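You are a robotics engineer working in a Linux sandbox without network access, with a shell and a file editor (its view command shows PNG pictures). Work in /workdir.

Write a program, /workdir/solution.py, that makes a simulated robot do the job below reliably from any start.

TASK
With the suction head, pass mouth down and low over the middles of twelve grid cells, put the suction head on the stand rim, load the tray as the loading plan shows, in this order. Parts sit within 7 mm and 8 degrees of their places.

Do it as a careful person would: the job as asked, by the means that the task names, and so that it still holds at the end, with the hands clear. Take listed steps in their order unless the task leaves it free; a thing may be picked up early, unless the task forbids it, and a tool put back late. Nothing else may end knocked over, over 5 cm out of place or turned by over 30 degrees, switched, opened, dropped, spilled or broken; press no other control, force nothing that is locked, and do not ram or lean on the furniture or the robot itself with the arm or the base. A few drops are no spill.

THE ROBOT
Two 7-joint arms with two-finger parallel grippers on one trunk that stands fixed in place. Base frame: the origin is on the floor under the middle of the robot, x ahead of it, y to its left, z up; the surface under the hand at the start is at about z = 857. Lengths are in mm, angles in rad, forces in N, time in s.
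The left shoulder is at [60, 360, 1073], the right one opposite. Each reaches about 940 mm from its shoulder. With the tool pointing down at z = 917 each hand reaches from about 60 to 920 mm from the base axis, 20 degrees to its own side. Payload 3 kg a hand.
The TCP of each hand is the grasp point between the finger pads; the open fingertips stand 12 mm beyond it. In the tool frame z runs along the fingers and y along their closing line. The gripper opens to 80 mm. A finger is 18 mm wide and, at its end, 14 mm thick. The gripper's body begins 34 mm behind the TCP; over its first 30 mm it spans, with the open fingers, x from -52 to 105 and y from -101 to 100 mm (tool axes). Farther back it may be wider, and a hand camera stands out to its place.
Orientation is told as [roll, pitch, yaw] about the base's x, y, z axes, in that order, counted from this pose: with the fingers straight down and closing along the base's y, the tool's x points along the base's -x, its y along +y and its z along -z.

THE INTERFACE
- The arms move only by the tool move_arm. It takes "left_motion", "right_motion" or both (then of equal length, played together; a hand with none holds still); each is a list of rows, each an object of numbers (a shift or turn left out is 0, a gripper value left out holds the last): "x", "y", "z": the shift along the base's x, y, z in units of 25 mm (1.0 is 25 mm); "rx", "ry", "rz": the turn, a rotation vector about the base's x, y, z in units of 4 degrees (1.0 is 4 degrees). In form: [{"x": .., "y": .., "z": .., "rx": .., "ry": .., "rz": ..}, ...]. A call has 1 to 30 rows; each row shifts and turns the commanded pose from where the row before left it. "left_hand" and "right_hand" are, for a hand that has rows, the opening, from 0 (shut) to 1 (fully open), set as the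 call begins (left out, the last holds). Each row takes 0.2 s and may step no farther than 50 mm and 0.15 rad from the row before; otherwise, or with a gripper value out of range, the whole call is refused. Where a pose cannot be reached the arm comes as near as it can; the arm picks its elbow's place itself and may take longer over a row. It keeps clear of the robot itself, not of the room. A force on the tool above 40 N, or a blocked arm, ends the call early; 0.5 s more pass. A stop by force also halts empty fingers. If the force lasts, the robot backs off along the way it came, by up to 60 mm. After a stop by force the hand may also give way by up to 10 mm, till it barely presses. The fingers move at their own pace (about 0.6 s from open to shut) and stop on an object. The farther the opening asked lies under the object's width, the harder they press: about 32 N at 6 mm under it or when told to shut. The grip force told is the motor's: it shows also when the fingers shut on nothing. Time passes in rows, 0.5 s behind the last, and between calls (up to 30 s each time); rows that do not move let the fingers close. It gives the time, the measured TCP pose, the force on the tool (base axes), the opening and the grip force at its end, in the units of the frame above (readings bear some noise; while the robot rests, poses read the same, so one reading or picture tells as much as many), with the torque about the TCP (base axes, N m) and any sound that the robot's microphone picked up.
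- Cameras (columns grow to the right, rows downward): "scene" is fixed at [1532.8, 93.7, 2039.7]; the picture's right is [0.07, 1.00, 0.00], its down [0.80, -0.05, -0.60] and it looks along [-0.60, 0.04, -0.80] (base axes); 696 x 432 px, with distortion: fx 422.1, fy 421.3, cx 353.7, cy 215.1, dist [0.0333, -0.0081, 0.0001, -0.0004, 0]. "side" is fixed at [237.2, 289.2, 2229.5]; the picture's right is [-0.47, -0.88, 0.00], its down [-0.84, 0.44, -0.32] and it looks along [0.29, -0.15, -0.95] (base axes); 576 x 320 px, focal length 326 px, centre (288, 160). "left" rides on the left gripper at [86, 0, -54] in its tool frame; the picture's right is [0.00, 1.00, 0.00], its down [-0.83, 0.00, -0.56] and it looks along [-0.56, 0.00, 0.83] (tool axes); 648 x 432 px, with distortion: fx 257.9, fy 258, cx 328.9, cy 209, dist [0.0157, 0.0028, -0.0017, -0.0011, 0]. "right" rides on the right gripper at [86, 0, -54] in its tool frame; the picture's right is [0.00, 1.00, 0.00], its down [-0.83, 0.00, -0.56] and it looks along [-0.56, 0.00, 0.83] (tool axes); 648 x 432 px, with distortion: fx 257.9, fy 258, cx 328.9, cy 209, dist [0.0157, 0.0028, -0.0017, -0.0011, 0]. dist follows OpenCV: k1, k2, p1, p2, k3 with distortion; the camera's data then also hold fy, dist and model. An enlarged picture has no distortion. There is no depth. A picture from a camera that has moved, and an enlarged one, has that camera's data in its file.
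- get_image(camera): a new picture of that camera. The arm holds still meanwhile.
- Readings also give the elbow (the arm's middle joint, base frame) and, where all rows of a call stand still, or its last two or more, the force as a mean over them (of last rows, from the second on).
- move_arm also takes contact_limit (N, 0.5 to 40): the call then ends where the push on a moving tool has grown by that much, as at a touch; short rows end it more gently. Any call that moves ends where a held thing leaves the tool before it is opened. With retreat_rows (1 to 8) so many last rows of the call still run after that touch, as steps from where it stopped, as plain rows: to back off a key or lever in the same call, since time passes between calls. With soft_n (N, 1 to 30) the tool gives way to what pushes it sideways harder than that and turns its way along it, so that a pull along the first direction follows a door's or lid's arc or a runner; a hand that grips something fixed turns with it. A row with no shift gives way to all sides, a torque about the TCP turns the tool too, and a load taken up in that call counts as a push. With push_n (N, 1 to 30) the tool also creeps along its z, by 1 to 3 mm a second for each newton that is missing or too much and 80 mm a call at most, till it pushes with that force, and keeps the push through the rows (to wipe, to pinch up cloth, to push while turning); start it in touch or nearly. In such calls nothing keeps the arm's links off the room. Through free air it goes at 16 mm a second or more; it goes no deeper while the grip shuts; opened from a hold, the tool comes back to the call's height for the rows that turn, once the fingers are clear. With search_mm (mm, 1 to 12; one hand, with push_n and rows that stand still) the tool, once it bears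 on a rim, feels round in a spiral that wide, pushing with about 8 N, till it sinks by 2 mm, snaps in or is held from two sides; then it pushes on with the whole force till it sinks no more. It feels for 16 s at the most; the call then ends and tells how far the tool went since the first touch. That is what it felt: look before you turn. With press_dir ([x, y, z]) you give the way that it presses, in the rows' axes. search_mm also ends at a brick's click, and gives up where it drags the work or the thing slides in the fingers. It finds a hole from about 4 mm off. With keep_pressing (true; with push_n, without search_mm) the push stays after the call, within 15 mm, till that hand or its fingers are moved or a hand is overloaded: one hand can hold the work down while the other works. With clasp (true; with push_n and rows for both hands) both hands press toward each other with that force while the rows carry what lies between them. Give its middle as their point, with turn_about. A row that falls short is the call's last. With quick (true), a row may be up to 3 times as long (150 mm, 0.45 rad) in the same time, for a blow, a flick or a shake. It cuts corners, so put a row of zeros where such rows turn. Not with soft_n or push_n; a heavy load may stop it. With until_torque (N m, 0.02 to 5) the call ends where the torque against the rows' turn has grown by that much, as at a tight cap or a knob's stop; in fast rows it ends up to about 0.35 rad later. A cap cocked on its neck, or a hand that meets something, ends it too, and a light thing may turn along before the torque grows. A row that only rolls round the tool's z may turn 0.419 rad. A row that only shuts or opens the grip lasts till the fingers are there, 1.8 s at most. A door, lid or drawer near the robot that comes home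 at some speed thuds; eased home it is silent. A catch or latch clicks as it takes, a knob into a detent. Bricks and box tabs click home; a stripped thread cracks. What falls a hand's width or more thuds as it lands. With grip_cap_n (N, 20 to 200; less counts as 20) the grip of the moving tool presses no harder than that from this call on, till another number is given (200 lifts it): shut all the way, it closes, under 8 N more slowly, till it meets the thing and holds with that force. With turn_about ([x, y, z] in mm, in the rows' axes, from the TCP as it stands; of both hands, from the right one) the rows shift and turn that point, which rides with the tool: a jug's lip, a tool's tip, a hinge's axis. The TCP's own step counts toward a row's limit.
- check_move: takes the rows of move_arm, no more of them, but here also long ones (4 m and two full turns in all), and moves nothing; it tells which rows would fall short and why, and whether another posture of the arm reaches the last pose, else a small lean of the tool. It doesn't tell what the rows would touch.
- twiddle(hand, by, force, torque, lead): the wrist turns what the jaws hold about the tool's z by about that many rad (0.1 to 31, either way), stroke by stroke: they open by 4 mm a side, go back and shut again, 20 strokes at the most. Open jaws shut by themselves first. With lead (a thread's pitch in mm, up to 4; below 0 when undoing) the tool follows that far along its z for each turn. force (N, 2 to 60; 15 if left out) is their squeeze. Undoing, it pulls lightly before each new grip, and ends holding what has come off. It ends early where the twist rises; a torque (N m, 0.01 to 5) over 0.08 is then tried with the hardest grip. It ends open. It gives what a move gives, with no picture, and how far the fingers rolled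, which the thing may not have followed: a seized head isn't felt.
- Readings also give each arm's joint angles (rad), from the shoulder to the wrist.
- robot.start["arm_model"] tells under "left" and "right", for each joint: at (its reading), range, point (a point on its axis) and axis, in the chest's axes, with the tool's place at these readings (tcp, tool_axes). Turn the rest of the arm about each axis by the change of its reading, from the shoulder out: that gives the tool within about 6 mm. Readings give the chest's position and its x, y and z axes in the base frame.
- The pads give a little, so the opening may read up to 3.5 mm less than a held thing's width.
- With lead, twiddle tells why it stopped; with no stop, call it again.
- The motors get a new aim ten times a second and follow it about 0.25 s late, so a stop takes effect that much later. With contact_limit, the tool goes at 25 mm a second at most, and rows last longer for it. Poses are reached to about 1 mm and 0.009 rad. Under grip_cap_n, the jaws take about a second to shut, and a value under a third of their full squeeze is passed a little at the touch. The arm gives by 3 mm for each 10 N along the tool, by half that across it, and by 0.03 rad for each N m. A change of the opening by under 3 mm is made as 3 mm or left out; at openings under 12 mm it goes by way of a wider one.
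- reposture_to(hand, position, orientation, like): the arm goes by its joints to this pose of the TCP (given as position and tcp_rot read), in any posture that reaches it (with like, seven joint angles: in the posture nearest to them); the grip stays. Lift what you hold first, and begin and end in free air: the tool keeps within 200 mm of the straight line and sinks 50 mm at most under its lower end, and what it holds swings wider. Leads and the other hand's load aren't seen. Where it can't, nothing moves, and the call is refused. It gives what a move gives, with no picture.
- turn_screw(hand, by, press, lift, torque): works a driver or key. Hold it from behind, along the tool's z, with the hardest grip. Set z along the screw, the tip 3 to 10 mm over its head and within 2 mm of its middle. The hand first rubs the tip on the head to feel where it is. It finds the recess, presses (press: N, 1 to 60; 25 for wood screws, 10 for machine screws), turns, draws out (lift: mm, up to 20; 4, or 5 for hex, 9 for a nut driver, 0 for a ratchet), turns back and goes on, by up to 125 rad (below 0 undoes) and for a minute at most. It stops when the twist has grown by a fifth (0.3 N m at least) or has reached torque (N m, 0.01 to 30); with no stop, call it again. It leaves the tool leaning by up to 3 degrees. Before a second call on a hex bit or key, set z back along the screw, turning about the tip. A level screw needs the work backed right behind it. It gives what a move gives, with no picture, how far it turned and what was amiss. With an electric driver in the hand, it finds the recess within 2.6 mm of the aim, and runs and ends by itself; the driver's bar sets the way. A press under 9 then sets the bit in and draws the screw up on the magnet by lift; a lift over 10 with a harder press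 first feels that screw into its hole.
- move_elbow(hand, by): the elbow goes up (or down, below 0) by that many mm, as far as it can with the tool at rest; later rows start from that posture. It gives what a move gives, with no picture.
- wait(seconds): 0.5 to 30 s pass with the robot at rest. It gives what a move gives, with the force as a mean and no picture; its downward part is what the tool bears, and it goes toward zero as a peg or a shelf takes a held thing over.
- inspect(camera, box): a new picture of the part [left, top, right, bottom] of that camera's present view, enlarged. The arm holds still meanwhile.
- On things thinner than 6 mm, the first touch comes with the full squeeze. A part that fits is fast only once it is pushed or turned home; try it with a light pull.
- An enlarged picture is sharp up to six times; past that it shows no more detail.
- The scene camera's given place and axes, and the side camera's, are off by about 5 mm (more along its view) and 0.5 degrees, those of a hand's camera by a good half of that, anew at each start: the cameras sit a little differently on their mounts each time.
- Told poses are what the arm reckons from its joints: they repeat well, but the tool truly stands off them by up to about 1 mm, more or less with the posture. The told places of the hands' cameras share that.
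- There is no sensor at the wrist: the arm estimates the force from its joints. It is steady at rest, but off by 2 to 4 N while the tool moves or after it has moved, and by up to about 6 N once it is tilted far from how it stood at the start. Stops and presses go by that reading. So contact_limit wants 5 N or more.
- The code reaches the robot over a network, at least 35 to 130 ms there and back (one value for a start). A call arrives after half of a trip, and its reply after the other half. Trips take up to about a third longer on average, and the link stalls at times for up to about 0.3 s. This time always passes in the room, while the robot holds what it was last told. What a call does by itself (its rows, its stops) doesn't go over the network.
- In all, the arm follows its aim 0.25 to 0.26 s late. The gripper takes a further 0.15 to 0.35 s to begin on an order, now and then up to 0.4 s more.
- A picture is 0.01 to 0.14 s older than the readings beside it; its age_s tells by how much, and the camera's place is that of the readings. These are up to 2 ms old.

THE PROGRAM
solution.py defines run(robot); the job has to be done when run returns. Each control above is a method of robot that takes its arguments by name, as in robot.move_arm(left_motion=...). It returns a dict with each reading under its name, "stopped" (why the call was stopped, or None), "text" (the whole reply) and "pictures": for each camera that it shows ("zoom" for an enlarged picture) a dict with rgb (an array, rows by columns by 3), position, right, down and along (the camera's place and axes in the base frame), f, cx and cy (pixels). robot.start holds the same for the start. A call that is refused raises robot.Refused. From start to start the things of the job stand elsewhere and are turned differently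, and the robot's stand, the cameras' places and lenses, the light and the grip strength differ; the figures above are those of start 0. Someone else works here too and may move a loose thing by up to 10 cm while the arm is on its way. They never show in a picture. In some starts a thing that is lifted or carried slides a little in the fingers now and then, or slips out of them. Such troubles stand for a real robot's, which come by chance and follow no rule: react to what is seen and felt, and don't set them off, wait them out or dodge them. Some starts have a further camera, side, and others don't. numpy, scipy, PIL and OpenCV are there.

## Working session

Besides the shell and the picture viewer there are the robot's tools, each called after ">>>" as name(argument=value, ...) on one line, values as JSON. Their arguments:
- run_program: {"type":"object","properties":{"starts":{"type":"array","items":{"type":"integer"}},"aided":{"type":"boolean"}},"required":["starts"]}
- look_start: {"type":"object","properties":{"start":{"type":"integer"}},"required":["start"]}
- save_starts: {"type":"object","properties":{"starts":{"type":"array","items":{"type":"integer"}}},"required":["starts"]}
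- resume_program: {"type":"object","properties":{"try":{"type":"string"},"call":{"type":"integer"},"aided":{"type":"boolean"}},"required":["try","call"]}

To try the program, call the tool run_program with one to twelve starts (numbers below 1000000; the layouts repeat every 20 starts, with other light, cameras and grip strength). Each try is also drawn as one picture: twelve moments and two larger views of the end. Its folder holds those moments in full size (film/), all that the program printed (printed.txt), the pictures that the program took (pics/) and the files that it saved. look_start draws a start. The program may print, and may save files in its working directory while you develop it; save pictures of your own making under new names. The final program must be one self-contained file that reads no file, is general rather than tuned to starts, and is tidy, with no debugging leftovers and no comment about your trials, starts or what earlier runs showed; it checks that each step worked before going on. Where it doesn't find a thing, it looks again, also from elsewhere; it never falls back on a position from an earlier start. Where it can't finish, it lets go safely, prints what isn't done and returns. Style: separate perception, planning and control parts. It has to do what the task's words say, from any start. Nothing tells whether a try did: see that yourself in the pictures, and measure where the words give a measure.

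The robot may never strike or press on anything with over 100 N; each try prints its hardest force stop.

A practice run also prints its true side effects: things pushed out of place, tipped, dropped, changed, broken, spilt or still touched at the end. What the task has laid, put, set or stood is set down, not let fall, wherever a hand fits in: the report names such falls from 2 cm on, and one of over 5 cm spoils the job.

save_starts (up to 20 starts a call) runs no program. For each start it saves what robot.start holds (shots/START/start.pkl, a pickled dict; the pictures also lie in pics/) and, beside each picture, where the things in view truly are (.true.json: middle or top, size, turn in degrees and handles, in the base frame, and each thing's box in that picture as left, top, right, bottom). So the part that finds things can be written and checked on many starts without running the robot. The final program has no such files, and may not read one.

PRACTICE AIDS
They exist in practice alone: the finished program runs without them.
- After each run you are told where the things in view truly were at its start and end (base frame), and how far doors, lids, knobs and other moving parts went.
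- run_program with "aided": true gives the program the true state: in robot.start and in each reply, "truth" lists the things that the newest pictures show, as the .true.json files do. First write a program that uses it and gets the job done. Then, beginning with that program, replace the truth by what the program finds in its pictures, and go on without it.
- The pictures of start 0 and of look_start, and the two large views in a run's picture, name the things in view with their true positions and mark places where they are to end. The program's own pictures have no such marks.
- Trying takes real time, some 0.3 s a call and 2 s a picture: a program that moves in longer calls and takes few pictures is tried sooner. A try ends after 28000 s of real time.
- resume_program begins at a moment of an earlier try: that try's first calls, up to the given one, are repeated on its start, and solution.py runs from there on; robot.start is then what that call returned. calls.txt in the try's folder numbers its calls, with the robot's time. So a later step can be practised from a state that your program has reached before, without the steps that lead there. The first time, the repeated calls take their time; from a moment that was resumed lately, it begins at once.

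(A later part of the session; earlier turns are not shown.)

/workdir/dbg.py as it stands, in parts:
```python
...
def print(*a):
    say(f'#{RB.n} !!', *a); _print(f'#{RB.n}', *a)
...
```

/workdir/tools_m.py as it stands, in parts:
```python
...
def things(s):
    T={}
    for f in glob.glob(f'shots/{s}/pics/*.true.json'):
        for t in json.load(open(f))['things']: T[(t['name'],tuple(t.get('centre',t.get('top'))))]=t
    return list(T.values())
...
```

>>> run_program(starts=[34004,28017,29019,30001,31006,32010])

```text
start 34004: the program ran to its end; ended at 838 s after 377 calls; force stops 0; side effects: none; picture: runs/031_start34004/film.png
truly, at the start (base frame, mm): suction head middle [793.0, -19.0, 870.0], turned 171.0 degrees; steel cell grid middle [802.0, 151.0, 817.0], turned -90.0 degrees; stand rim top [850.0, -122.0, 860.0], turned -90.0 degrees; aluminium blank middle [471.0, 625.0, 903.0], turned 101.0 degrees; aluminium blank middle [814.0, 681.0, 900.0], turned 53.0 degrees; aluminium blank middle [717.0, 480.0, 900.0], turned -121.0 degrees; aluminium blank middle [837.0, 578.0, 900.0], turned -128.0 degrees; aluminium blank middle [462.0, 503.0, 903.0], turned -162.0 degrees; aluminium blank middle [670.0, 707.0, 900.0], turned -99.0 degrees; brass blank middle [586.0, 490.0, 900.0], turned 151.0 degrees; brass blank middle [787.0, 493.0, 900.0], turned 90.0 degrees; machined bush middle [348.0, -479.0, 899.0], turned -46.0 degrees; machined bush middle [563.0, -497.0, 902.0], turned -96.0 degrees; machined bush middle [444.0, -516.0, 899.0], turned -132.0 degrees; square cover plate middle [466.0, 512.0, 871.0], turned -59.0 degrees; square cover plate middle [522.0, -235.0, 871.0], turned -89.0 degrees
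truly, at the end (base frame, mm): suction head middle [832.0, -123.0, 890.0], turned 132.0 degrees; steel cell grid middle [802.0, 151.0, 817.0], turned -90.0 degrees; stand rim top [850.0, -122.0, 860.0], turned -90.0 degrees; aluminium blank middle [704.0, 119.0, 825.0], turned 53.0 degrees; aluminium blank middle [636.0, 55.0, 825.0], turned -32.0 degrees; aluminium blank middle [771.0, 53.0, 825.0], turned -155.0 degrees; aluminium blank middle [772.0, 119.0, 825.0], turned -105.0 degrees; aluminium blank middle [704.0, 54.0, 825.0], turned 56.0 degrees; aluminium blank middle [637.0, 120.0, 825.0], turned -83.0 degrees; brass blank middle [637.0, 182.0, 825.0], turned -178.0 degrees; brass blank middle [704.0, 183.0, 825.0], turned 128.0 degrees; machined bush middle [833.0, 119.0, 824.0], turned 19.0 degrees; machined bush middle [901.0, 54.0, 824.0], turned -74.0 degrees; machined bush middle [833.0, 54.0, 824.0], turned 17.0 degrees; square cover plate middle [484.0, 624.0, 871.0], turned -89.0 degrees; square cover plate middle [466.0, 512.0, 871.0], turned -59.0 degrees
truly, parts that move: vent button slides from 0 (shut) to 3 (open) mm: -0 at the start, -0 to -0 on the way, -0 at the end; gauge carriage slides from 0 (shut) to 85 (open) mm: 0 at the start, 0 to 0 on the way, 0 at the end; gauge power key slides from 0 (shut) to 2 (open) mm: -0 at the start, -0 to -0 on the way, -0 at the end; abrasive disc turns from 0 (shut) to 360 (open) degrees: 0 at the start, 0 to 0 on the way, 0 at the end; sliding carrier plate slides from 0 (shut) to 240 (open) mm: 0 at the start, 0 to 0 on the way, 0 at the end; gauge plunger slides from 0 (shut) to 25 (open) mm: -0 at the start, -0 to -0 on the way, -0 at the end
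done

start 28017: the program ran to its end; ended at 717 s after 322 calls; force stops 0; side effects: none; picture: runs/031_start28017/film.png
truly, at the start (base frame, mm): suction head middle [759.0, -137.0, 890.0], turned -50.0 degrees; steel cell grid middle [802.0, 101.0, 817.0], turned -90.0 degrees; stand rim top [850.0, -172.0, 860.0], turned -90.0 degrees; aluminium blank middle [504.0, 578.0, 903.0], turned -117.0 degrees; aluminium blank middle [607.0, 677.0, 900.0], turned 34.0 degrees; aluminium blank middle [845.0, 603.0, 900.0], turned -88.0 degrees; aluminium blank middle [773.0, 656.0, 900.0], turned -19.0 degrees; aluminium blank middle [476.0, 446.0, 902.0], turned 150.0 degrees; aluminium blank middle [677.0, 657.0, 900.0], turned 114.0 degrees; brass blank middle [853.0, 503.0, 900.0], turned 135.0 degrees; brass blank middle [603.0, 440.0, 900.0], turned 146.0 degrees; machined bush middle [363.0, -590.0, 899.0], turned -35.0 degrees; machined bush middle [441.0, -578.0, 899.0], turned 40.0 degrees; machined bush middle [734.0, -560.0, 899.0], turned 79.0 degrees; vent button middle [759.0, -137.0, 922.0], slid to -0.0 (shut 0.0, open 3.0); square cover plate middle [522.0, -285.0, 871.0], turned -89.0 degrees
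truly, at the end (base frame, mm): suction head middle [850.0, -173.0, 890.0], turned -54.0 degrees; steel cell grid middle [802.0, 101.0, 817.0], turned -90.0 degrees; stand rim top [850.0, -172.0, 860.0], turned -90.0 degrees; aluminium blank middle [704.0, 4.0, 825.0], turned 131.0 degrees; aluminium blank middle [636.0, 69.0, 825.0], turned -52.0 degrees; aluminium blank middle [771.0, 69.0, 825.0], turned 175.0 degrees; aluminium blank middle [636.0, 4.0, 825.0], turned -102.0 degrees; aluminium blank middle [771.0, 3.0, 825.0], turned 25.0 degrees; aluminium blank middle [704.0, 69.0, 825.0], turned 41.0 degrees; brass blank middle [637.0, 132.0, 825.0], turned 166.0 degrees; brass blank middle [704.0, 132.0, 825.0], turned -173.0 degrees; machined bush middle [834.0, 69.0, 824.0], turned 140.0 degrees; machined bush middle [833.0, 4.0, 824.0], turned -173.0 degrees; machined bush middle [900.0, 3.0, 824.0], turned 108.0 degrees; square cover plate middle [504.0, 591.0, 871.0], turned -78.0 degrees; red-ringed short bush middle [609.0, -614.0, 902.0], turned -91.0 degrees
truly, parts that move: vent button slides from 0 (shut) to 3 (open) mm: -0 at the start, -0 to -0 on the way, -0 at the end; sliding carrier plate slides from 0 (shut) to 240 (open) mm: 0 at the start, 0 to 0 on the way, 0 at the end; gauge carriage slides from 0 (shut) to 85 (open) mm: 0 at the start, 0 to 0 on the way, 0 at the end; gauge power key slides from 0 (shut) to 2 (open) mm: -0 at the start, -0 to -0 on the way, -0 at the end; gauge plunger slides from 0 (shut) to 25 (open) mm: -0 at the start, -0 to -0 on the way, -0 at the end; abrasive disc turns from 0 (shut) to 360 (open) degrees: 0 at the start, 0 to 0 on the way, 0 at the end
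done

start 29019: the program ran to its end; ended at 773 s after 345 calls; force stops 0; side effects: none; picture: runs/031_start29019/film.png
truly, at the start (base frame, mm): suction head middle [646.0, -229.0, 890.0], turned 151.0 degrees; steel cell grid middle [802.0, 2.0, 817.0], turned -90.0 degrees; stand rim top [850.0, -272.0, 860.0], turned -90.0 degrees; aluminium blank middle [541.0, 562.0, 900.0], turned 141.0 degrees; aluminium blank middle [807.0, 549.0, 900.0], turned 6.0 degrees; aluminium blank middle [775.0, 624.0, 900.0], turned -81.0 degrees; aluminium blank middle [509.0, 355.0, 902.0], turned 11.0 degrees; aluminium blank middle [844.0, 495.0, 900.0], turned 6.0 degrees; aluminium blank middle [705.0, 337.0, 900.0], turned 110.0 degrees; brass blank middle [830.0, 390.0, 900.0], turned 88.0 degrees; brass blank middle [732.0, 568.0, 900.0], turned -66.0 degrees; machined bush middle [378.0, -659.0, 899.0], turned 43.0 degrees; machined bush middle [447.0, -718.0, 899.0], turned 162.0 degrees; machined bush middle [631.0, -661.0, 902.0], turned -97.0 degrees; vent button middle [646.0, -229.0, 922.0], slid to -0.0 (shut 0.0, open 3.0); square cover plate middle [503.0, 395.0, 872.0], turned -86.0 degrees
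truly, at the end (base frame, mm): suction head middle [850.0, -274.0, 890.0], turned 142.0 degrees; steel cell grid middle [802.0, 2.0, 817.0], turned -90.0 degrees; stand rim top [850.0, -272.0, 860.0], turned -90.0 degrees; aluminium blank middle [637.0, -97.0, 825.0], turned 79.0 degrees; aluminium blank middle [703.0, -31.0, 825.0], turned -92.0 degrees; aluminium blank middle [637.0, -32.0, 825.0], turned -39.0 degrees; aluminium blank middle [771.0, -31.0, 825.0], turned -27.0 degrees; aluminium blank middle [704.0, -96.0, 825.0], turned -27.0 degrees; aluminium blank middle [772.0, -97.0, 825.0], turned 80.0 degrees; brass blank middle [704.0, 31.0, 825.0], turned 41.0 degrees; brass blank middle [636.0, 32.0, 825.0], turned -147.0 degrees; machined bush middle [833.0, -96.0, 824.0], turned -169.0 degrees; machined bush middle [832.0, -31.0, 824.0], turned -131.0 degrees; machined bush middle [900.0, -97.0, 824.0], turned -12.0 degrees; gauge carriage middle [723.0, 718.0, 1031.0], slid to 0.0 (shut 0.0, open 85.0); square cover plate middle [524.0, -490.0, 871.0], turned -94.0 degrees
truly, parts that move: vent button slides from 0 (shut) to 3 (open) mm: -0 at the start, -0 to -0 on the way, -0 at the end; sliding carrier plate slides from 0 (shut) to 240 (open) mm: 0 at the start, 0 to 0 on the way, 0 at the end; gauge carriage slides from 0 (shut) to 85 (open) mm: 0 at the start, 0 to 0 on the way, 0 at the end; gauge power key slides from 0 (shut) to 2 (open) mm: -0 at the start, -0 to -0 on the way, -0 at the end; gauge plunger slides from 0 (shut) to 25 (open) mm: -0 at the start, -0 to -0 on the way, -0 at the end; abrasive disc turns from 0 (shut) to 360 (open) degrees: 0 at the start, 0 to 0 on the way, 0 at the end
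done

start 30001: the program ran to its end; ended at 710 s after 320 calls; force stops 0; side effects: none; picture: runs/031_start30001/film.png
truly, at the start (base frame, mm): suction head middle [783.0, -246.0, 890.0], turned 8.0 degrees; steel cell grid middle [802.0, 2.0, 817.0], turned -90.0 degrees; stand rim top [850.0, -272.0, 860.0], turned -90.0 degrees; aluminium blank middle [755.0, 576.0, 900.0], turned 71.0 degrees; aluminium blank middle [529.0, 492.0, 903.0], turned 73.0 degrees; aluminium blank middle [858.0, 472.0, 900.0], turned -105.0 degrees; aluminium blank middle [742.0, 362.0, 900.0], turned -64.0 degrees; aluminium blank middle [800.0, 465.0, 900.0], turned 83.0 degrees; aluminium blank middle [819.0, 401.0, 900.0], turned 57.0 degrees; brass blank middle [690.0, 557.0, 900.0], turned -108.0 degrees; brass blank middle [516.0, 583.0, 900.0], turned -121.0 degrees; machined bush middle [424.0, -606.0, 899.0], turned -111.0 degrees; machined bush middle [484.0, -621.0, 899.0], turned -71.0 degrees; machined bush middle [746.0, -636.0, 899.0], turned -158.0 degrees; square cover plate middle [522.0, -385.0, 871.0], turned -89.0 degrees; vent button middle [783.0, -246.0, 922.0], slid to -0.0 (shut 0.0, open 3.0)
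truly, at the end (base frame, mm): suction head middle [851.0, -273.0, 890.0], turned 5.0 degrees; steel cell grid middle [802.0, 2.0, 817.0], turned -90.0 degrees; stand rim top [850.0, -272.0, 860.0], turned -90.0 degrees; aluminium blank middle [636.0, -31.0, 825.0], turned -1.0 degrees; aluminium blank middle [636.0, -96.0, 825.0], turned -36.0 degrees; aluminium blank middle [703.0, -31.0, 825.0], turned -164.0 degrees; aluminium blank middle [772.0, -96.0, 825.0], turned -97.0 degrees; aluminium blank middle [704.0, -96.0, 825.0], turned 39.0 degrees; aluminium blank middle [772.0, -32.0, 825.0], turned -56.0 degrees; brass blank middle [703.0, 32.0, 825.0], turned 172.0 degrees; brass blank middle [636.0, 32.0, 825.0], turned 167.0 degrees; machined bush middle [833.0, -31.0, 824.0], turned 32.0 degrees; machined bush middle [833.0, -97.0, 824.0], turned -21.0 degrees; machined bush middle [901.0, -96.0, 824.0], turned -118.0 degrees; gauge carriage middle [723.0, 718.0, 1031.0], slid to 0.0 (shut 0.0, open 85.0); square cover plate middle [497.0, 483.0, 871.0], turned -80.0 degrees
truly, parts that move: vent button slides from 0 (shut) to 3 (open) mm: -0 at the start, -0 to -0 on the way, -0 at the end; sliding carrier plate slides from 0 (shut) to 240 (open) mm: 0 at the start, 0 to 0 on the way, 0 at the end; gauge carriage slides from 0 (shut) to 85 (open) mm: 0 at the start, 0 to 0 on the way, 0 at the end; gauge power key slides from 0 (shut) to 2 (open) mm: -0 at the start, -0 to -0 on the way, -0 at the end; gauge plunger slides from 0 (shut) to 25 (open) mm: -0 at the start, -0 to -0 on the way, -0 at the end; abrasive disc turns from 0 (shut) to 360 (open) degrees: 0 at the start, 0 to 0 on the way, 0 at the end
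done

start 31006: the program ran to its end; ended at 763 s after 339 calls; force stops 0; side effects: none; picture: runs/031_start31006/film.png
truly, at the start (base frame, mm): suction head middle [665.0, -259.0, 890.0], turned -99.0 degrees; steel cell grid middle [802.0, 51.0, 817.0], turned -90.0 degrees; stand rim top [850.0, -222.0, 860.0], turned -90.0 degrees; aluminium blank middle [823.0, 521.0, 900.0], turned 70.0 degrees; aluminium blank middle [487.0, 536.0, 903.0], turned -2.0 degrees; aluminium blank middle [775.0, 630.0, 900.0], turned -127.0 degrees; aluminium blank middle [750.0, 407.0, 900.0], turned 65.0 degrees; aluminium blank middle [497.0, 426.0, 903.0], turned -175.0 degrees; aluminium blank middle [874.0, 457.0, 900.0], turned 89.0 degrees; brass blank middle [837.0, 659.0, 900.0], turned 156.0 degrees; brass blank middle [696.0, 623.0, 900.0], turned -134.0 degrees; machined bush middle [480.0, -708.0, 899.0], turned -55.0 degrees; machined bush middle [430.0, -572.0, 899.0], turned 11.0 degrees; machined bush middle [415.0, -645.0, 899.0], turned 79.0 degrees; vent button middle [665.0, -259.0, 922.0], slid to -0.0 (shut 0.0, open 3.0); square cover plate middle [510.0, 423.0, 871.0], turned -91.0 degrees
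truly, at the end (base frame, mm): suction head middle [850.0, -223.0, 890.0], turned -97.0 degrees; steel cell grid middle [802.0, 51.0, 817.0], turned -90.0 degrees; stand rim top [850.0, -222.0, 860.0], turned -90.0 degrees; aluminium blank middle [704.0, 20.0, 825.0], turned 13.0 degrees; aluminium blank middle [637.0, -47.0, 825.0], turned -134.0 degrees; aluminium blank middle [636.0, 19.0, 825.0], turned 142.0 degrees; aluminium blank middle [771.0, -46.0, 825.0], turned 32.0 degrees; aluminium blank middle [703.0, -47.0, 825.0], turned 58.0 degrees; aluminium blank middle [772.0, 18.0, 825.0], turned 56.0 degrees; brass blank middle [636.0, 80.0, 825.0], turned 138.0 degrees; brass blank middle [703.0, 82.0, 825.0], turned -117.0 degrees; machined bush middle [833.0, 19.0, 824.0], turned 63.0 degrees; machined bush middle [901.0, -46.0, 824.0], turned 152.0 degrees; machined bush middle [834.0, -46.0, 824.0], turned -140.0 degrees; square cover plate middle [462.0, 540.0, 871.0], turned -107.0 degrees; red-ringed short bush middle [600.0, -673.0, 902.0], turned -90.0 degrees
truly, parts that move: vent button slides from 0 (shut) to 3 (open) mm: -0 at the start, -0 to -0 on the way, -0 at the end; sliding carrier plate slides from 0 (shut) to 240 (open) mm: 0 at the start, 0 to 0 on the way, 0 at the end; gauge carriage slides from 0 (shut) to 85 (open) mm: 0 at the start, 0 to 0 on the way, 0 at the end; gauge power key slides from 0 (shut) to 2 (open) mm: -0 at the start, -0 to -0 on the way, -0 at the end; gauge plunger slides from 0 (shut) to 25 (open) mm: -0 at the start, -0 to -0 on the way, -0 at the end; abrasive disc turns from 0 (shut) to 360 (open) degrees: 0 at the start, 0 to 0 on the way, 0 at the end
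the suction head is not where it was
done

start 32010: the program ran to its end; ended at 826 s after 359 calls; force stops 0; side effects: none; picture: runs/031_start32010/film.png
truly, at the start (base frame, mm): suction head middle [792.0, -111.0, 890.0], turned -70.0 degrees; steel cell grid middle [802.0, 151.0, 817.0], turned -90.0 degrees; stand rim top [850.0, -122.0, 860.0], turned -90.0 degrees; aluminium blank middle [631.0, 707.0, 900.0], turned -118.0 degrees; aluminium blank middle [537.0, 526.0, 902.0], turned 148.0 degrees; aluminium blank middle [525.0, 620.0, 902.0], turned -87.0 degrees; aluminium blank middle [829.0, 530.0, 900.0], turned 19.0 degrees; aluminium blank middle [738.0, 562.0, 903.0], turned -90.0 degrees; aluminium blank middle [828.0, 611.0, 900.0], turned -147.0 degrees; brass blank middle [845.0, 674.0, 900.0], turned 5.0 degrees; brass blank middle [657.0, 490.0, 900.0], turned 128.0 degrees; machined bush middle [470.0, -543.0, 899.0], turned 144.0 degrees; machined bush middle [379.0, -542.0, 899.0], turned -16.0 degrees; machined bush middle [614.0, -526.0, 902.0], turned -84.0 degrees; vent button middle [792.0, -111.0, 922.0], slid to -0.0 (shut 0.0, open 3.0); square cover plate middle [522.0, -235.0, 871.0], turned -89.0 degrees
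truly, at the end (base frame, mm): suction head middle [850.0, -125.0, 890.0], turned -77.0 degrees; steel cell grid middle [803.0, 151.0, 817.0], turned -90.0 degrees; stand rim top [850.0, -122.0, 860.0], turned -90.0 degrees; aluminium blank middle [772.0, 53.0, 825.0], turned 170.0 degrees; aluminium blank middle [704.0, 53.0, 825.0], turned 112.0 degrees; aluminium blank middle [637.0, 54.0, 825.0], turned -127.0 degrees; aluminium blank middle [772.0, 119.0, 825.0], turned -3.0 degrees; aluminium blank middle [704.0, 119.0, 825.0], turned -144.0 degrees; aluminium blank middle [636.0, 119.0, 825.0], turned 132.0 degrees; brass blank middle [636.0, 181.0, 825.0], turned 28.0 degrees; brass blank middle [703.0, 182.0, 825.0], turned 169.0 degrees; machined bush middle [834.0, 54.0, 824.0], turned -83.0 degrees; machined bush middle [833.0, 120.0, 824.0], turned 155.0 degrees; machined bush middle [901.0, 54.0, 824.0], turned -25.0 degrees; square cover plate middle [484.0, 657.0, 871.0], turned -92.0 degrees; square cover plate middle [496.0, 526.0, 871.0], turned -86.0 degrees
truly, parts that move: vent button slides from 0 (shut) to 3 (open) mm: -0 at the start, -0 to -0 on the way, -0 at the end; sliding carrier plate slides from 0 (shut) to 240 (open) mm: 0 at the start, 0 to 0 on the way, 0 at the end; gauge carriage slides from 0 (shut) to 85 (open) mm: 0 at the start, 0 to 0 on the way, 0 at the end; gauge power key slides from 0 (shut) to 2 (open) mm: -0 at the start, -0 to -0 on the way, -0 at the end; abrasive disc turns from 0 (shut) to 360 (open) degrees: 0 at the start, 0 to 0 on the way, 0 at the end; gauge plunger slides from 0 (shut) to 25 (open) mm: -0 at the start, -0 to -0 on the way, -0 at the end
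the aluminium blank slipped out
done
```

View /workdir/runs/031_start34004/film.png

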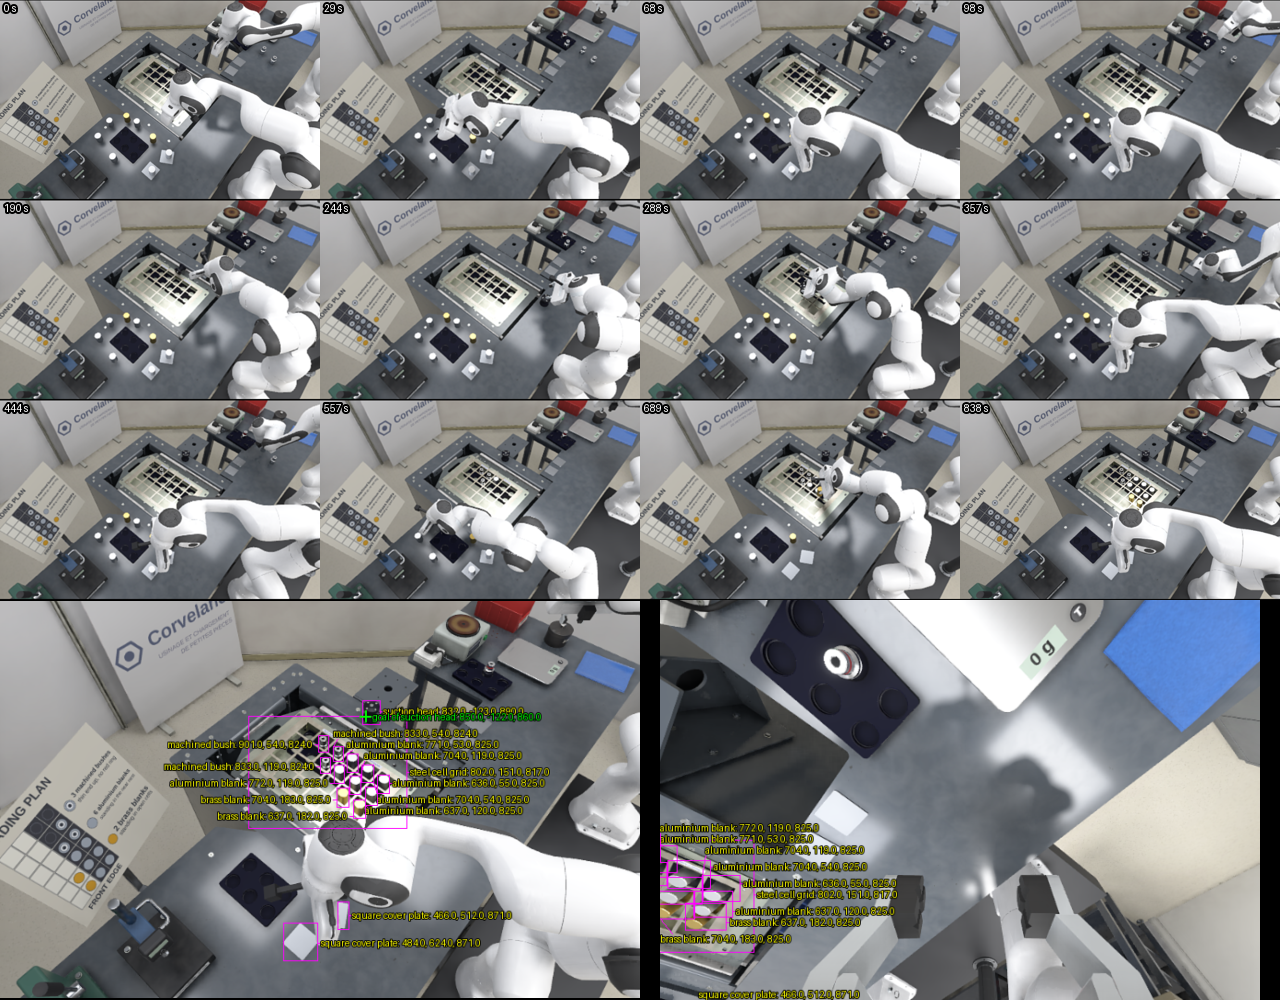

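```bash
cd /workdir; python - <<'E'
import tools_m
print([t for t in tools_m.things(4) if 'rim' in t['name']])
E
```

```text
[{'name': 'stand rim', 'top': [850.0, -122.0, 860.0], 'size': [72.0, 480.0], 'yaw': -90.0}]
```

>>> run_program(starts=[35002,36005,37007,38008,39009,40011,41016,42018])

```text
start 35002: the program ran to its end; ended at 783 s after 359 calls; force stops 0; side effects: none; picture: runs/032_start35002/film.png
truly, at the start (base frame, mm): suction head middle [724.0, -238.0, 890.0], turned -65.0 degrees; steel cell grid middle [802.0, 2.0, 817.0], turned -90.0 degrees; stand rim top [850.0, -272.0, 860.0], turned -90.0 degrees; aluminium blank middle [793.0, 341.0, 900.0], turned 46.0 degrees; aluminium blank middle [698.0, 604.0, 900.0], turned -120.0 degrees; aluminium blank middle [808.0, 530.0, 900.0], turned -162.0 degrees; aluminium blank middle [508.0, 464.0, 902.0], turned 140.0 degrees; aluminium blank middle [487.0, 539.0, 903.0], turned 30.0 degrees; aluminium blank middle [611.0, 336.0, 900.0], turned -61.0 degrees; brass blank middle [830.0, 597.0, 900.0], turned 48.0 degrees; brass blank middle [851.0, 456.0, 900.0], turned -91.0 degrees; machined bush middle [413.0, -636.0, 899.0], turned -152.0 degrees; machined bush middle [414.0, -709.0, 899.0], turned -164.0 degrees; machined bush middle [494.0, -601.0, 899.0], turned -75.0 degrees; vent button middle [724.0, -238.0, 922.0], slid to -0.0 (shut 0.0, open 3.0); square cover plate middle [522.0, -385.0, 871.0], turned -89.0 degrees
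truly, at the end (base frame, mm): suction head middle [850.0, -274.0, 890.0], turned -69.0 degrees; steel cell grid middle [802.0, 1.0, 817.0], turned -90.0 degrees; stand rim top [850.0, -272.0, 860.0], turned -90.0 degrees; aluminium blank middle [771.0, -96.0, 825.0], turned 13.0 degrees; aluminium blank middle [637.0, -32.0, 825.0], turned 71.0 degrees; aluminium blank middle [703.0, -31.0, 825.0], turned 109.0 degrees; aluminium blank middle [703.0, -97.0, 825.0], turned -6.0 degrees; aluminium blank middle [636.0, -97.0, 825.0], turned -106.0 degrees; aluminium blank middle [771.0, -32.0, 825.0], turned -99.0 degrees; brass blank middle [637.0, 32.0, 825.0], turned -15.0 degrees; brass blank middle [703.0, 33.0, 825.0], turned -143.0 degrees; machined bush middle [832.0, -96.0, 824.0], turned -15.0 degrees; machined bush middle [833.0, -31.0, 824.0], turned -44.0 degrees; machined bush middle [900.0, -97.0, 824.0], turned 27.0 degrees; square cover plate middle [466.0, 506.0, 871.0], turned -84.0 degrees; gauge carriage middle [723.0, 718.0, 1031.0], slid to 0.0 (shut 0.0, open 85.0)
truly, parts that move: vent button slides from 0 (shut) to 3 (open) mm: -0 at the start, -0 to -0 on the way, -0 at the end; sliding carrier plate slides from 0 (shut) to 240 (open) mm: 0 at the start, 0 to 0 on the way, 0 at the end; gauge carriage slides from 0 (shut) to 85 (open) mm: 0 at the start, 0 to 0 on the way, 0 at the end; gauge power key slides from 0 (shut) to 2 (open) mm: -0 at the start, -0 to -0 on the way, -0 at the end; gauge plunger slides from 0 (shut) to 25 (open) mm: -0 at the start, -0 to -0 on the way, -0 at the end; abrasive disc turns from 0 (shut) to 360 (open) degrees: 0 at the start, 0 to 0 on the way, 0 at the end
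the brass blank is not where it was
the brass blank slipped out
done

start 36005: the program ran to its end; ended at 755 s after 346 calls; force stops 0; side effects: none; picture: runs/032_start36005/film.png
truly, at the start (base frame, mm): suction head middle [625.0, -263.0, 890.0], turned 23.0 degrees; steel cell grid middle [802.0, 1.0, 817.0], turned -90.0 degrees; stand rim top [850.0, -272.0, 860.0], turned -90.0 degrees; aluminium blank middle [534.0, 469.0, 903.0], turned 39.0 degrees; aluminium blank middle [492.0, 364.0, 903.0], turned -109.0 degrees; aluminium blank middle [818.0, 471.0, 900.0], turned -151.0 degrees; aluminium blank middle [736.0, 345.0, 900.0], turned 81.0 degrees; aluminium blank middle [586.0, 610.0, 900.0], turned 92.0 degrees; aluminium blank middle [832.0, 570.0, 900.0], turned -163.0 degrees; brass blank middle [836.0, 408.0, 900.0], turned 164.0 degrees; brass blank middle [749.0, 546.0, 900.0], turned 93.0 degrees; machined bush middle [371.0, -668.0, 899.0], turned 35.0 degrees; machined bush middle [451.0, -663.0, 899.0], turned 122.0 degrees; machined bush middle [603.0, -663.0, 902.0], turned -82.0 degrees; vent button middle [625.0, -263.0, 922.0], slid to -0.0 (shut 0.0, open 3.0); square cover plate middle [522.0, -385.0, 871.0], turned -89.0 degrees
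truly, at the end (base frame, mm): suction head middle [852.0, -274.0, 890.0], turned 19.0 degrees; steel cell grid middle [802.0, 1.0, 817.0], turned -90.0 degrees; stand rim top [850.0, -272.0, 860.0], turned -90.0 degrees; aluminium blank middle [636.0, -97.0, 825.0], turned -75.0 degrees; aluminium blank middle [772.0, -31.0, 825.0], turned -126.0 degrees; aluminium blank middle [704.0, -31.0, 825.0], turned 173.0 degrees; aluminium blank middle [772.0, -97.0, 825.0], turned 50.0 degrees; aluminium blank middle [703.0, -96.0, 825.0], turned 32.0 degrees; aluminium blank middle [636.0, -31.0, 825.0], turned 84.0 degrees; brass blank middle [703.0, 33.0, 825.0], turned 116.0 degrees; brass blank middle [637.0, 32.0, 825.0], turned 2.0 degrees; machined bush middle [832.0, -31.0, 824.0], turned -171.0 degrees; machined bush middle [833.0, -96.0, 824.0], turned -129.0 degrees; machined bush middle [901.0, -96.0, 824.0], turned -7.0 degrees; square cover plate middle [507.0, 502.0, 871.0], turned -96.0 degrees; gauge carriage middle [723.0, 718.0, 1031.0], slid to 0.0 (shut 0.0, open 85.0)
truly, parts that move: vent button slides from 0 (shut) to 3 (open) mm: -0 at the start, -0 to -0 on the way, -0 at the end; sliding carrier plate slides from 0 (shut) to 240 (open) mm: 0 at the start, 0 to 0 on the way, 0 at the end; gauge carriage slides from 0 (shut) to 85 (open) mm: 0 at the start, 0 to 0 on the way, 0 at the end; gauge power key slides from 0 (shut) to 2 (open) mm: -0 at the start, -0 to -0 on the way, -0 at the end; gauge plunger slides from 0 (shut) to 25 (open) mm: -0 at the start, -0 to -0 on the way, -0 at the end; abrasive disc turns from 0 (shut) to 360 (open) degrees: 0 at the start, 0 to 0 on the way, 0 at the end
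the aluminium blank is not where it was
done

start 37007: the program ran to its end; ended at 807 s after 367 calls; force stops 0; side effects: none; picture: runs/032_start37007/film.png
truly, at the start (base frame, mm): suction head middle [675.0, -248.0, 890.0], turned -43.0 degrees; steel cell grid middle [802.0, 1.0, 817.0], turned -90.0 degrees; stand rim top [850.0, -272.0, 860.0], turned -90.0 degrees; aluminium blank middle [656.0, 360.0, 900.0], turned -129.0 degrees; aluminium blank middle [868.0, 454.0, 900.0], turned -59.0 degrees; aluminium blank middle [479.0, 341.0, 902.0], turned 143.0 degrees; aluminium blank middle [810.0, 406.0, 900.0], turned 91.0 degrees; aluminium blank middle [814.0, 540.0, 900.0], turned 13.0 degrees; aluminium blank middle [810.0, 464.0, 900.0], turned 179.0 degrees; brass blank middle [753.0, 601.0, 900.0], turned -25.0 degrees; brass blank middle [617.0, 595.0, 900.0], turned 126.0 degrees; machined bush middle [438.0, -634.0, 899.0], turned -103.0 degrees; machined bush middle [354.0, -695.0, 899.0], turned -62.0 degrees; machined bush middle [727.0, -649.0, 899.0], turned -131.0 degrees; square cover plate middle [516.0, 382.0, 872.0], turned -92.0 degrees; vent button middle [675.0, -248.0, 922.0], slid to -0.0 (shut 0.0, open 3.0)
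truly, at the end (base frame, mm): suction head middle [850.0, -275.0, 890.0], turned -41.0 degrees; steel cell grid middle [802.0, 1.0, 817.0], turned -90.0 degrees; stand rim top [850.0, -272.0, 860.0], turned -90.0 degrees; aluminium blank middle [771.0, -97.0, 825.0], turned -162.0 degrees; aluminium blank middle [637.0, -96.0, 825.0], turned -161.0 degrees; aluminium blank middle [703.0, -97.0, 825.0], turned 106.0 degrees; aluminium blank middle [771.0, -31.0, 825.0], turned -22.0 degrees; aluminium blank middle [637.0, -32.0, 825.0], turned -92.0 degrees; aluminium blank middle [704.0, -32.0, 825.0], turned 122.0 degrees; brass blank middle [638.0, 31.0, 825.0], turned 6.0 degrees; brass blank middle [703.0, 31.0, 825.0], turned -15.0 degrees; machined bush middle [833.0, -97.0, 824.0], turned 26.0 degrees; machined bush middle [833.0, -31.0, 824.0], turned 86.0 degrees; machined bush middle [900.0, -95.0, 824.0], turned -86.0 degrees; gauge carriage middle [723.0, 718.0, 1031.0], slid to 0.0 (shut 0.0, open 85.0); square cover plate middle [524.0, -490.0, 871.0], turned -94.0 degrees
truly, parts that move: vent button slides from 0 (shut) to 3 (open) mm: -0 at the start, -0 to -0 on the way, -0 at the end; sliding carrier plate slides from 0 (shut) to 240 (open) mm: 0 at the start, 0 to 0 on the way, 0 at the end; gauge carriage slides from 0 (shut) to 85 (open) mm: 0 at the start, 0 to 0 on the way, 0 at the end; gauge power key slides from 0 (shut) to 2 (open) mm: -0 at the start, -0 to -0 on the way, -0 at the end; gauge plunger slides from 0 (shut) to 25 (open) mm: -0 at the start, -0 to -0 on the way, -0 at the end; abrasive disc turns from 0 (shut) to 360 (open) degrees: 0 at the start, 0 to 0 on the way, 0 at the end
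the bush slipped out
the brass blank slipped out
done

start 38008: the program ran to its end; ended at 724 s after 323 calls; force stops 0; side effects: none; picture: runs/032_start38008/film.png
truly, at the start (base frame, mm): suction head middle [804.0, -251.0, 890.0], turned -44.0 degrees; steel cell grid middle [802.0, 1.0, 817.0], turned -90.0 degrees; stand rim top [850.0, -272.0, 860.0], turned -90.0 degrees; aluminium blank middle [784.0, 588.0, 900.0], turned -156.0 degrees; aluminium blank middle [584.0, 575.0, 900.0], turned 176.0 degrees; aluminium blank middle [780.0, 480.0, 900.0], turned 22.0 degrees; aluminium blank middle [846.0, 474.0, 900.0], turned -158.0 degrees; aluminium blank middle [811.0, 406.0, 900.0], turned 129.0 degrees; aluminium blank middle [843.0, 583.0, 900.0], turned -101.0 degrees; brass blank middle [693.0, 343.0, 900.0], turned -100.0 degrees; brass blank middle [706.0, 558.0, 900.0], turned -28.0 degrees; machined bush middle [432.0, -678.0, 899.0], turned -93.0 degrees; machined bush middle [375.0, -645.0, 899.0], turned 79.0 degrees; machined bush middle [625.0, -657.0, 902.0], turned -102.0 degrees; square cover plate middle [522.0, -385.0, 871.0], turned -89.0 degrees; square cover plate middle [515.0, 385.0, 871.0], turned -88.0 degrees
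truly, at the end (base frame, mm): suction head middle [851.0, -274.0, 890.0], turned -44.0 degrees; steel cell grid middle [802.0, 1.0, 817.0], turned -90.0 degrees; aluminium blank middle [636.0, -97.0, 825.0], turned 120.0 degrees; aluminium blank middle [703.0, -32.0, 825.0], turned 106.0 degrees; aluminium blank middle [704.0, -97.0, 825.0], turned -23.0 degrees; aluminium blank middle [771.0, -32.0, 825.0], turned 154.0 degrees; aluminium blank middle [771.0, -96.0, 825.0], turned 88.0 degrees; aluminium blank middle [637.0, -31.0, 825.0], turned 157.0 degrees; brass blank middle [704.0, 31.0, 825.0], turned -143.0 degrees; brass blank middle [636.0, 32.0, 825.0], turned -109.0 degrees; machined bush middle [833.0, -96.0, 824.0], turned 8.0 degrees; machined bush middle [833.0, -31.0, 824.0], turned -119.0 degrees; machined bush middle [901.0, -96.0, 824.0], turned -23.0 degrees; gauge carriage middle [723.0, 718.0, 1031.0], slid to 0.0 (shut 0.0, open 85.0); square cover plate middle [524.0, -490.0, 871.0], turned -94.0 degrees; square cover plate middle [517.0, 485.0, 871.0], turned -93.0 degrees
truly, parts that move: vent button slides from 0 (shut) to 3 (open) mm: -0 at the start, -0 to -0 on the way, -0 at the end; sliding carrier plate slides from 0 (shut) to 240 (open) mm: 0 at the start, 0 to 0 on the way, 0 at the end; gauge carriage slides from 0 (shut) to 85 (open) mm: 0 at the start, 0 to 0 on the way, 0 at the end; gauge plunger slides from 0 (shut) to 25 (open) mm: -0 at the start, -0 to -0 on the way, -0 at the end; gauge power key slides from 0 (shut) to 2 (open) mm: -0 at the start, -0 to -0 on the way, -0 at the end; abrasive disc turns from 0 (shut) to 360 (open) degrees: 0 at the start, 0 to 0 on the way, 0 at the end
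done

start 39009: the program ran to its end; ended at 871 s after 384 calls; force stops 0; side effects: none; picture: runs/032_start39009/film.png
truly, at the start (base frame, mm): suction head middle [735.0, -169.0, 890.0], turned -132.0 degrees; steel cell grid middle [802.0, 101.0, 817.0], turned -90.0 degrees; stand rim top [850.0, -172.0, 860.0], turned -90.0 degrees; aluminium blank middle [839.0, 504.0, 900.0], turned -4.0 degrees; aluminium blank middle [718.0, 443.0, 900.0], turned -88.0 degrees; aluminium blank middle [537.0, 437.0, 902.0], turned 17.0 degrees; aluminium blank middle [880.0, 607.0, 900.0], turned 98.0 degrees; aluminium blank middle [817.0, 618.0, 900.0], turned 167.0 degrees; aluminium blank middle [563.0, 683.0, 900.0], turned -121.0 degrees; brass blank middle [671.0, 651.0, 900.0], turned 139.0 degrees; brass blank middle [800.0, 723.0, 900.0], turned -39.0 degrees; machined bush middle [551.0, -640.0, 902.0], turned -97.0 degrees; machined bush middle [429.0, -602.0, 899.0], turned 179.0 degrees; machined bush middle [466.0, -509.0, 899.0], turned 16.0 degrees; vent button middle [735.0, -169.0, 922.0], slid to -0.0 (shut 0.0, open 3.0); square cover plate middle [515.0, 485.0, 871.0], turned -88.0 degrees
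truly, at the end (base frame, mm): suction head middle [850.0, -174.0, 890.0], turned -135.0 degrees; steel cell grid middle [802.0, 101.0, 817.0], turned -90.0 degrees; stand rim top [850.0, -172.0, 860.0], turned -90.0 degrees; aluminium blank middle [705.0, 4.0, 825.0], turned -43.0 degrees; aluminium blank middle [771.0, 4.0, 825.0], turned -122.0 degrees; aluminium blank middle [772.0, 69.0, 825.0], turned -112.0 degrees; aluminium blank middle [637.0, 69.0, 825.0], turned -59.0 degrees; aluminium blank middle [636.0, 4.0, 825.0], turned 122.0 degrees; aluminium blank middle [704.0, 69.0, 825.0], turned -175.0 degrees; brass blank middle [704.0, 133.0, 825.0], turned 89.0 degrees; brass blank middle [638.0, 132.0, 825.0], turned -46.0 degrees; machined bush middle [833.0, 3.0, 824.0], turned -43.0 degrees; machined bush middle [834.0, 68.0, 824.0], turned -33.0 degrees; machined bush middle [901.0, 3.0, 824.0], turned 134.0 degrees; square cover plate middle [517.0, 585.0, 871.0], turned -93.0 degrees; red-ringed short bush middle [618.0, -648.0, 902.0], turned -97.0 degrees
truly, parts that move: vent button slides from 0 (shut) to 3 (open) mm: -0 at the start, -0 to -0 on the way, -0 at the end; sliding carrier plate slides from 0 (shut) to 240 (open) mm: 0 at the start, 0 to 0 on the way, 0 at the end; gauge carriage slides from 0 (shut) to 85 (open) mm: 0 at the start, 0 to 0 on the way, 0 at the end; gauge power key slides from 0 (shut) to 2 (open) mm: -0 at the start, -0 to -0 on the way, -0 at the end; abrasive disc turns from 0 (shut) to 360 (open) degrees: 0 at the start, 0 to 0 on the way, 0 at the end; gauge plunger slides from 0 (shut) to 25 (open) mm: -0 at the start, -0 to -0 on the way, -0 at the end
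the aluminium blank slipped out
no clear way for the brass blank
the aluminium blank slipped out
done

start 40011: the program ran to its end; ended at 839 s after 375 calls; force stops 0; side effects: none; picture: runs/032_start40011/film.png
truly, at the start (base frame, mm): suction head middle [604.0, -246.0, 890.0], turned -132.0 degrees; steel cell grid middle [802.0, 1.0, 817.0], turned -90.0 degrees; stand rim top [850.0, -272.0, 860.0], turned -90.0 degrees; aluminium blank middle [597.0, 340.0, 900.0], turned 67.0 degrees; aluminium blank middle [556.0, 568.0, 900.0], turned 138.0 degrees; aluminium blank middle [754.0, 335.0, 900.0], turned -29.0 degrees; aluminium blank middle [817.0, 561.0, 900.0], turned 126.0 degrees; aluminium blank middle [466.0, 475.0, 903.0], turned -11.0 degrees; aluminium blank middle [846.0, 433.0, 900.0], turned -23.0 degrees; brass blank middle [685.0, 581.0, 900.0], turned 77.0 degrees; brass blank middle [757.0, 562.0, 900.0], turned -96.0 degrees; machined bush middle [595.0, -655.0, 902.0], turned -155.0 degrees; machined bush middle [713.0, -652.0, 899.0], turned -48.0 degrees; machined bush middle [413.0, -633.0, 899.0], turned -144.0 degrees; vent button middle [604.0, -246.0, 922.0], slid to -0.0 (shut 0.0, open 3.0); square cover plate middle [515.0, 385.0, 871.0], turned -88.0 degrees
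truly, at the end (base frame, mm): suction head middle [850.0, -274.0, 890.0], turned -138.0 degrees; steel cell grid middle [802.0, 1.0, 817.0], turned -90.0 degrees; stand rim top [850.0, -272.0, 860.0], turned -90.0 degrees; aluminium blank middle [772.0, -31.0, 825.0], turned 29.0 degrees; aluminium blank middle [636.0, -31.0, 825.0], turned 53.0 degrees; aluminium blank middle [772.0, -96.0, 825.0], turned -60.0 degrees; aluminium blank middle [636.0, -96.0, 825.0], turned 19.0 degrees; aluminium blank middle [704.0, -31.0, 825.0], turned -173.0 degrees; aluminium blank middle [704.0, -96.0, 825.0], turned -62.0 degrees; brass blank middle [638.0, 32.0, 825.0], turned -75.0 degrees; brass blank middle [703.0, 31.0, 825.0], turned -180.0 degrees; machined bush middle [834.0, -96.0, 824.0], turned -78.0 degrees; machined bush middle [901.0, -97.0, 824.0], turned 12.0 degrees; machined bush middle [834.0, -31.0, 824.0], turned 3.0 degrees; gauge power key middle [675.0, 720.0, 1021.0], slid to -0.0 (shut 0.0, open 2.0); square cover plate middle [466.0, 482.0, 871.0], turned -94.0 degrees
truly, parts that move: vent button slides from 0 (shut) to 3 (open) mm: -0 at the start, -0 to -0 on the way, -0 at the end; sliding carrier plate slides from 0 (shut) to 240 (open) mm: 0 at the start, 0 to 0 on the way, 0 at the end; gauge carriage slides from 0 (shut) to 85 (open) mm: 0 at the start, 0 to 0 on the way, 0 at the end; gauge power key slides from 0 (shut) to 2 (open) mm: -0 at the start, -0 to -0 on the way, -0 at the end; abrasive disc turns from 0 (shut) to 360 (open) degrees: 0 at the start, 0 to 0 on the way, 0 at the end; gauge plunger slides from 0 (shut) to 25 (open) mm: -0 at the start, -0 to -0 on the way, -0 at the end
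the aluminium blank slipped out
the aluminium blank slipped out
the aluminium blank slipped out
done

start 41016: the program ran to its end; ended at 780 s after 341 calls; force stops 0; side effects: none; picture: runs/032_start41016/film.png
truly, at the start (base frame, mm): suction head middle [785.0, -229.0, 890.0], turned 5.0 degrees; steel cell grid middle [802.0, 51.0, 817.0], turned -90.0 degrees; stand rim top [850.0, -222.0, 860.0], turned -90.0 degrees; aluminium blank middle [730.0, 390.0, 900.0], turned -31.0 degrees; aluminium blank middle [556.0, 644.0, 900.0], turned 61.0 degrees; aluminium blank middle [495.0, 516.0, 903.0], turned 165.0 degrees; aluminium blank middle [731.0, 594.0, 900.0], turned -91.0 degrees; aluminium blank middle [816.0, 566.0, 900.0], turned 13.0 degrees; aluminium blank middle [637.0, 604.0, 900.0], turned 119.0 degrees; brass blank middle [833.0, 645.0, 900.0], turned 153.0 degrees; brass blank middle [741.0, 666.0, 900.0], turned 121.0 degrees; machined bush middle [368.0, -636.0, 899.0], turned -103.0 degrees; machined bush middle [500.0, -551.0, 899.0], turned -96.0 degrees; machined bush middle [448.0, -613.0, 899.0], turned 75.0 degrees; vent button middle [785.0, -229.0, 922.0], slid to -0.0 (shut 0.0, open 3.0); square cover plate middle [515.0, 435.0, 871.0], turned -88.0 degrees
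truly, at the end (base frame, mm): suction head middle [851.0, -224.0, 890.0], turned 5.0 degrees; steel cell grid middle [802.0, 51.0, 817.0], turned -90.0 degrees; stand rim top [850.0, -222.0, 860.0], turned -90.0 degrees; aluminium blank middle [771.0, -48.0, 825.0], turned -64.0 degrees; aluminium blank middle [637.0, 19.0, 825.0], turned -17.0 degrees; aluminium blank middle [704.0, -47.0, 825.0], turned 39.0 degrees; aluminium blank middle [704.0, 18.0, 825.0], turned -172.0 degrees; aluminium blank middle [771.0, 18.0, 825.0], turned -51.0 degrees; aluminium blank middle [636.0, -46.0, 825.0], turned 61.0 degrees; brass blank middle [704.0, 81.0, 825.0], turned 46.0 degrees; brass blank middle [638.0, 82.0, 825.0], turned 60.0 degrees; machined bush middle [833.0, 18.0, 824.0], turned 69.0 degrees; machined bush middle [901.0, -47.0, 824.0], turned 17.0 degrees; machined bush middle [834.0, -46.0, 824.0], turned -155.0 degrees; square cover plate middle [505.0, 543.0, 871.0], turned -102.0 degrees; gauge power key middle [675.0, 770.0, 1021.0], slid to -0.0 (shut 0.0, open 2.0)
truly, parts that move: vent button slides from 0 (shut) to 3 (open) mm: -0 at the start, -0 to -0 on the way, -0 at the end; sliding carrier plate slides from 0 (shut) to 240 (open) mm: 0 at the start, 0 to 0 on the way, -0 at the end; gauge carriage slides from 0 (shut) to 85 (open) mm: 0 at the start, 0 to 0 on the way, 0 at the end; gauge power key slides from 0 (shut) to 2 (open) mm: -0 at the start, -0 to -0 on the way, -0 at the end; abrasive disc turns from 0 (shut) to 360 (open) degrees: 0 at the start, 0 to 0 on the way, 0 at the end; gauge plunger slides from 0 (shut) to 25 (open) mm: -0 at the start, -0 to -0 on the way, -0 at the end
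no clear way for the brass blank
done

start 42018: the program ran to its end; ended at 891 s after 397 calls; force stops 0; side effects: none; picture: runs/032_start42018/film.png
truly, at the start (base frame, mm): suction head middle [692.0, -468.0, 890.0], turned 178.0 degrees; steel cell grid middle [802.0, -199.0, 817.0], turned -90.0 degrees; stand rim top [850.0, -472.0, 860.0], turned -90.0 degrees; aluminium blank middle [542.0, 215.0, 902.0], turned -51.0 degrees; aluminium blank middle [798.0, 245.0, 900.0], turned 115.0 degrees; aluminium blank middle [862.0, 453.0, 900.0], turned 58.0 degrees; aluminium blank middle [861.0, 371.0, 900.0], turned 129.0 degrees; aluminium blank middle [806.0, 161.0, 900.0], turned 178.0 degrees; aluminium blank middle [747.0, 362.0, 900.0], turned -148.0 degrees; brass blank middle [890.0, 240.0, 900.0], turned -125.0 degrees; brass blank middle [537.0, 382.0, 900.0], turned 126.0 degrees; machined bush middle [532.0, -923.0, 902.0], turned -90.0 degrees; machined bush middle [500.0, -806.0, 899.0], turned -110.0 degrees; machined bush middle [417.0, -879.0, 899.0], turned 54.0 degrees; gauge power key middle [675.0, 520.0, 1021.0], slid to -0.0 (shut 0.0, open 2.0); vent button middle [692.0, -468.0, 922.0], slid to -0.0 (shut 0.0, open 3.0)
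truly, at the end (base frame, mm): suction head middle [850.0, -472.0, 890.0], turned -180.0 degrees; steel cell grid middle [802.0, -199.0, 817.0], turned -90.0 degrees; stand rim top [850.0, -472.0, 860.0], turned -90.0 degrees; aluminium blank middle [703.0, -296.0, 825.0], turned -111.0 degrees; aluminium blank middle [704.0, -232.0, 825.0], turned 47.0 degrees; aluminium blank middle [770.0, -296.0, 825.0], turned 27.0 degrees; aluminium blank middle [636.0, -232.0, 825.0], turned 2.0 degrees; aluminium blank middle [772.0, -230.0, 825.0], turned 151.0 degrees; aluminium blank middle [636.0, -297.0, 825.0], turned 122.0 degrees; brass blank middle [702.0, -167.0, 825.0], turned -150.0 degrees; brass blank middle [637.0, -168.0, 825.0], turned 12.0 degrees; machined bush middle [832.0, -296.0, 824.0], turned -35.0 degrees; machined bush middle [901.0, -296.0, 824.0], turned -60.0 degrees; machined bush middle [832.0, -232.0, 824.0], turned 120.0 degrees; press lever middle [714.0, 686.0, 1143.0], turned to -0.0 degrees (shut 0.0, open 70.0); gauge power key middle [675.0, 520.0, 1021.0], slid to -0.0 (shut 0.0, open 2.0)
truly, parts that move: gauge power key slides from 0 (shut) to 2 (open) mm: -0 at the start, -0 to -0 on the way, -0 at the end; vent button slides from 0 (shut) to 3 (open) mm: -0 at the start, -0 to -0 on the way, -0 at the end; press lever turns from 0 (shut) to 70 (open) degrees: -0 at the start, -0 to -0 on the way, -0 at the end; sliding carrier plate slides from 0 (shut) to 240 (open) mm: 0 at the start, 0 to 0 on the way, 0 at the end; gauge carriage slides from 0 (shut) to 85 (open) mm: 0 at the start, 0 to 0 on the way, 0 at the end; gauge plunger slides from 0 (shut) to 25 (open) mm: -0 at the start, -0 to -0 on the way, -0 at the end; abrasive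 disc turns from 0 (shut) to 360 (open) degrees: 0 at the start, 0 to 0 on the way, 0 at the end
the aluminium blank slipped out
the aluminium blank slipped out
done
```

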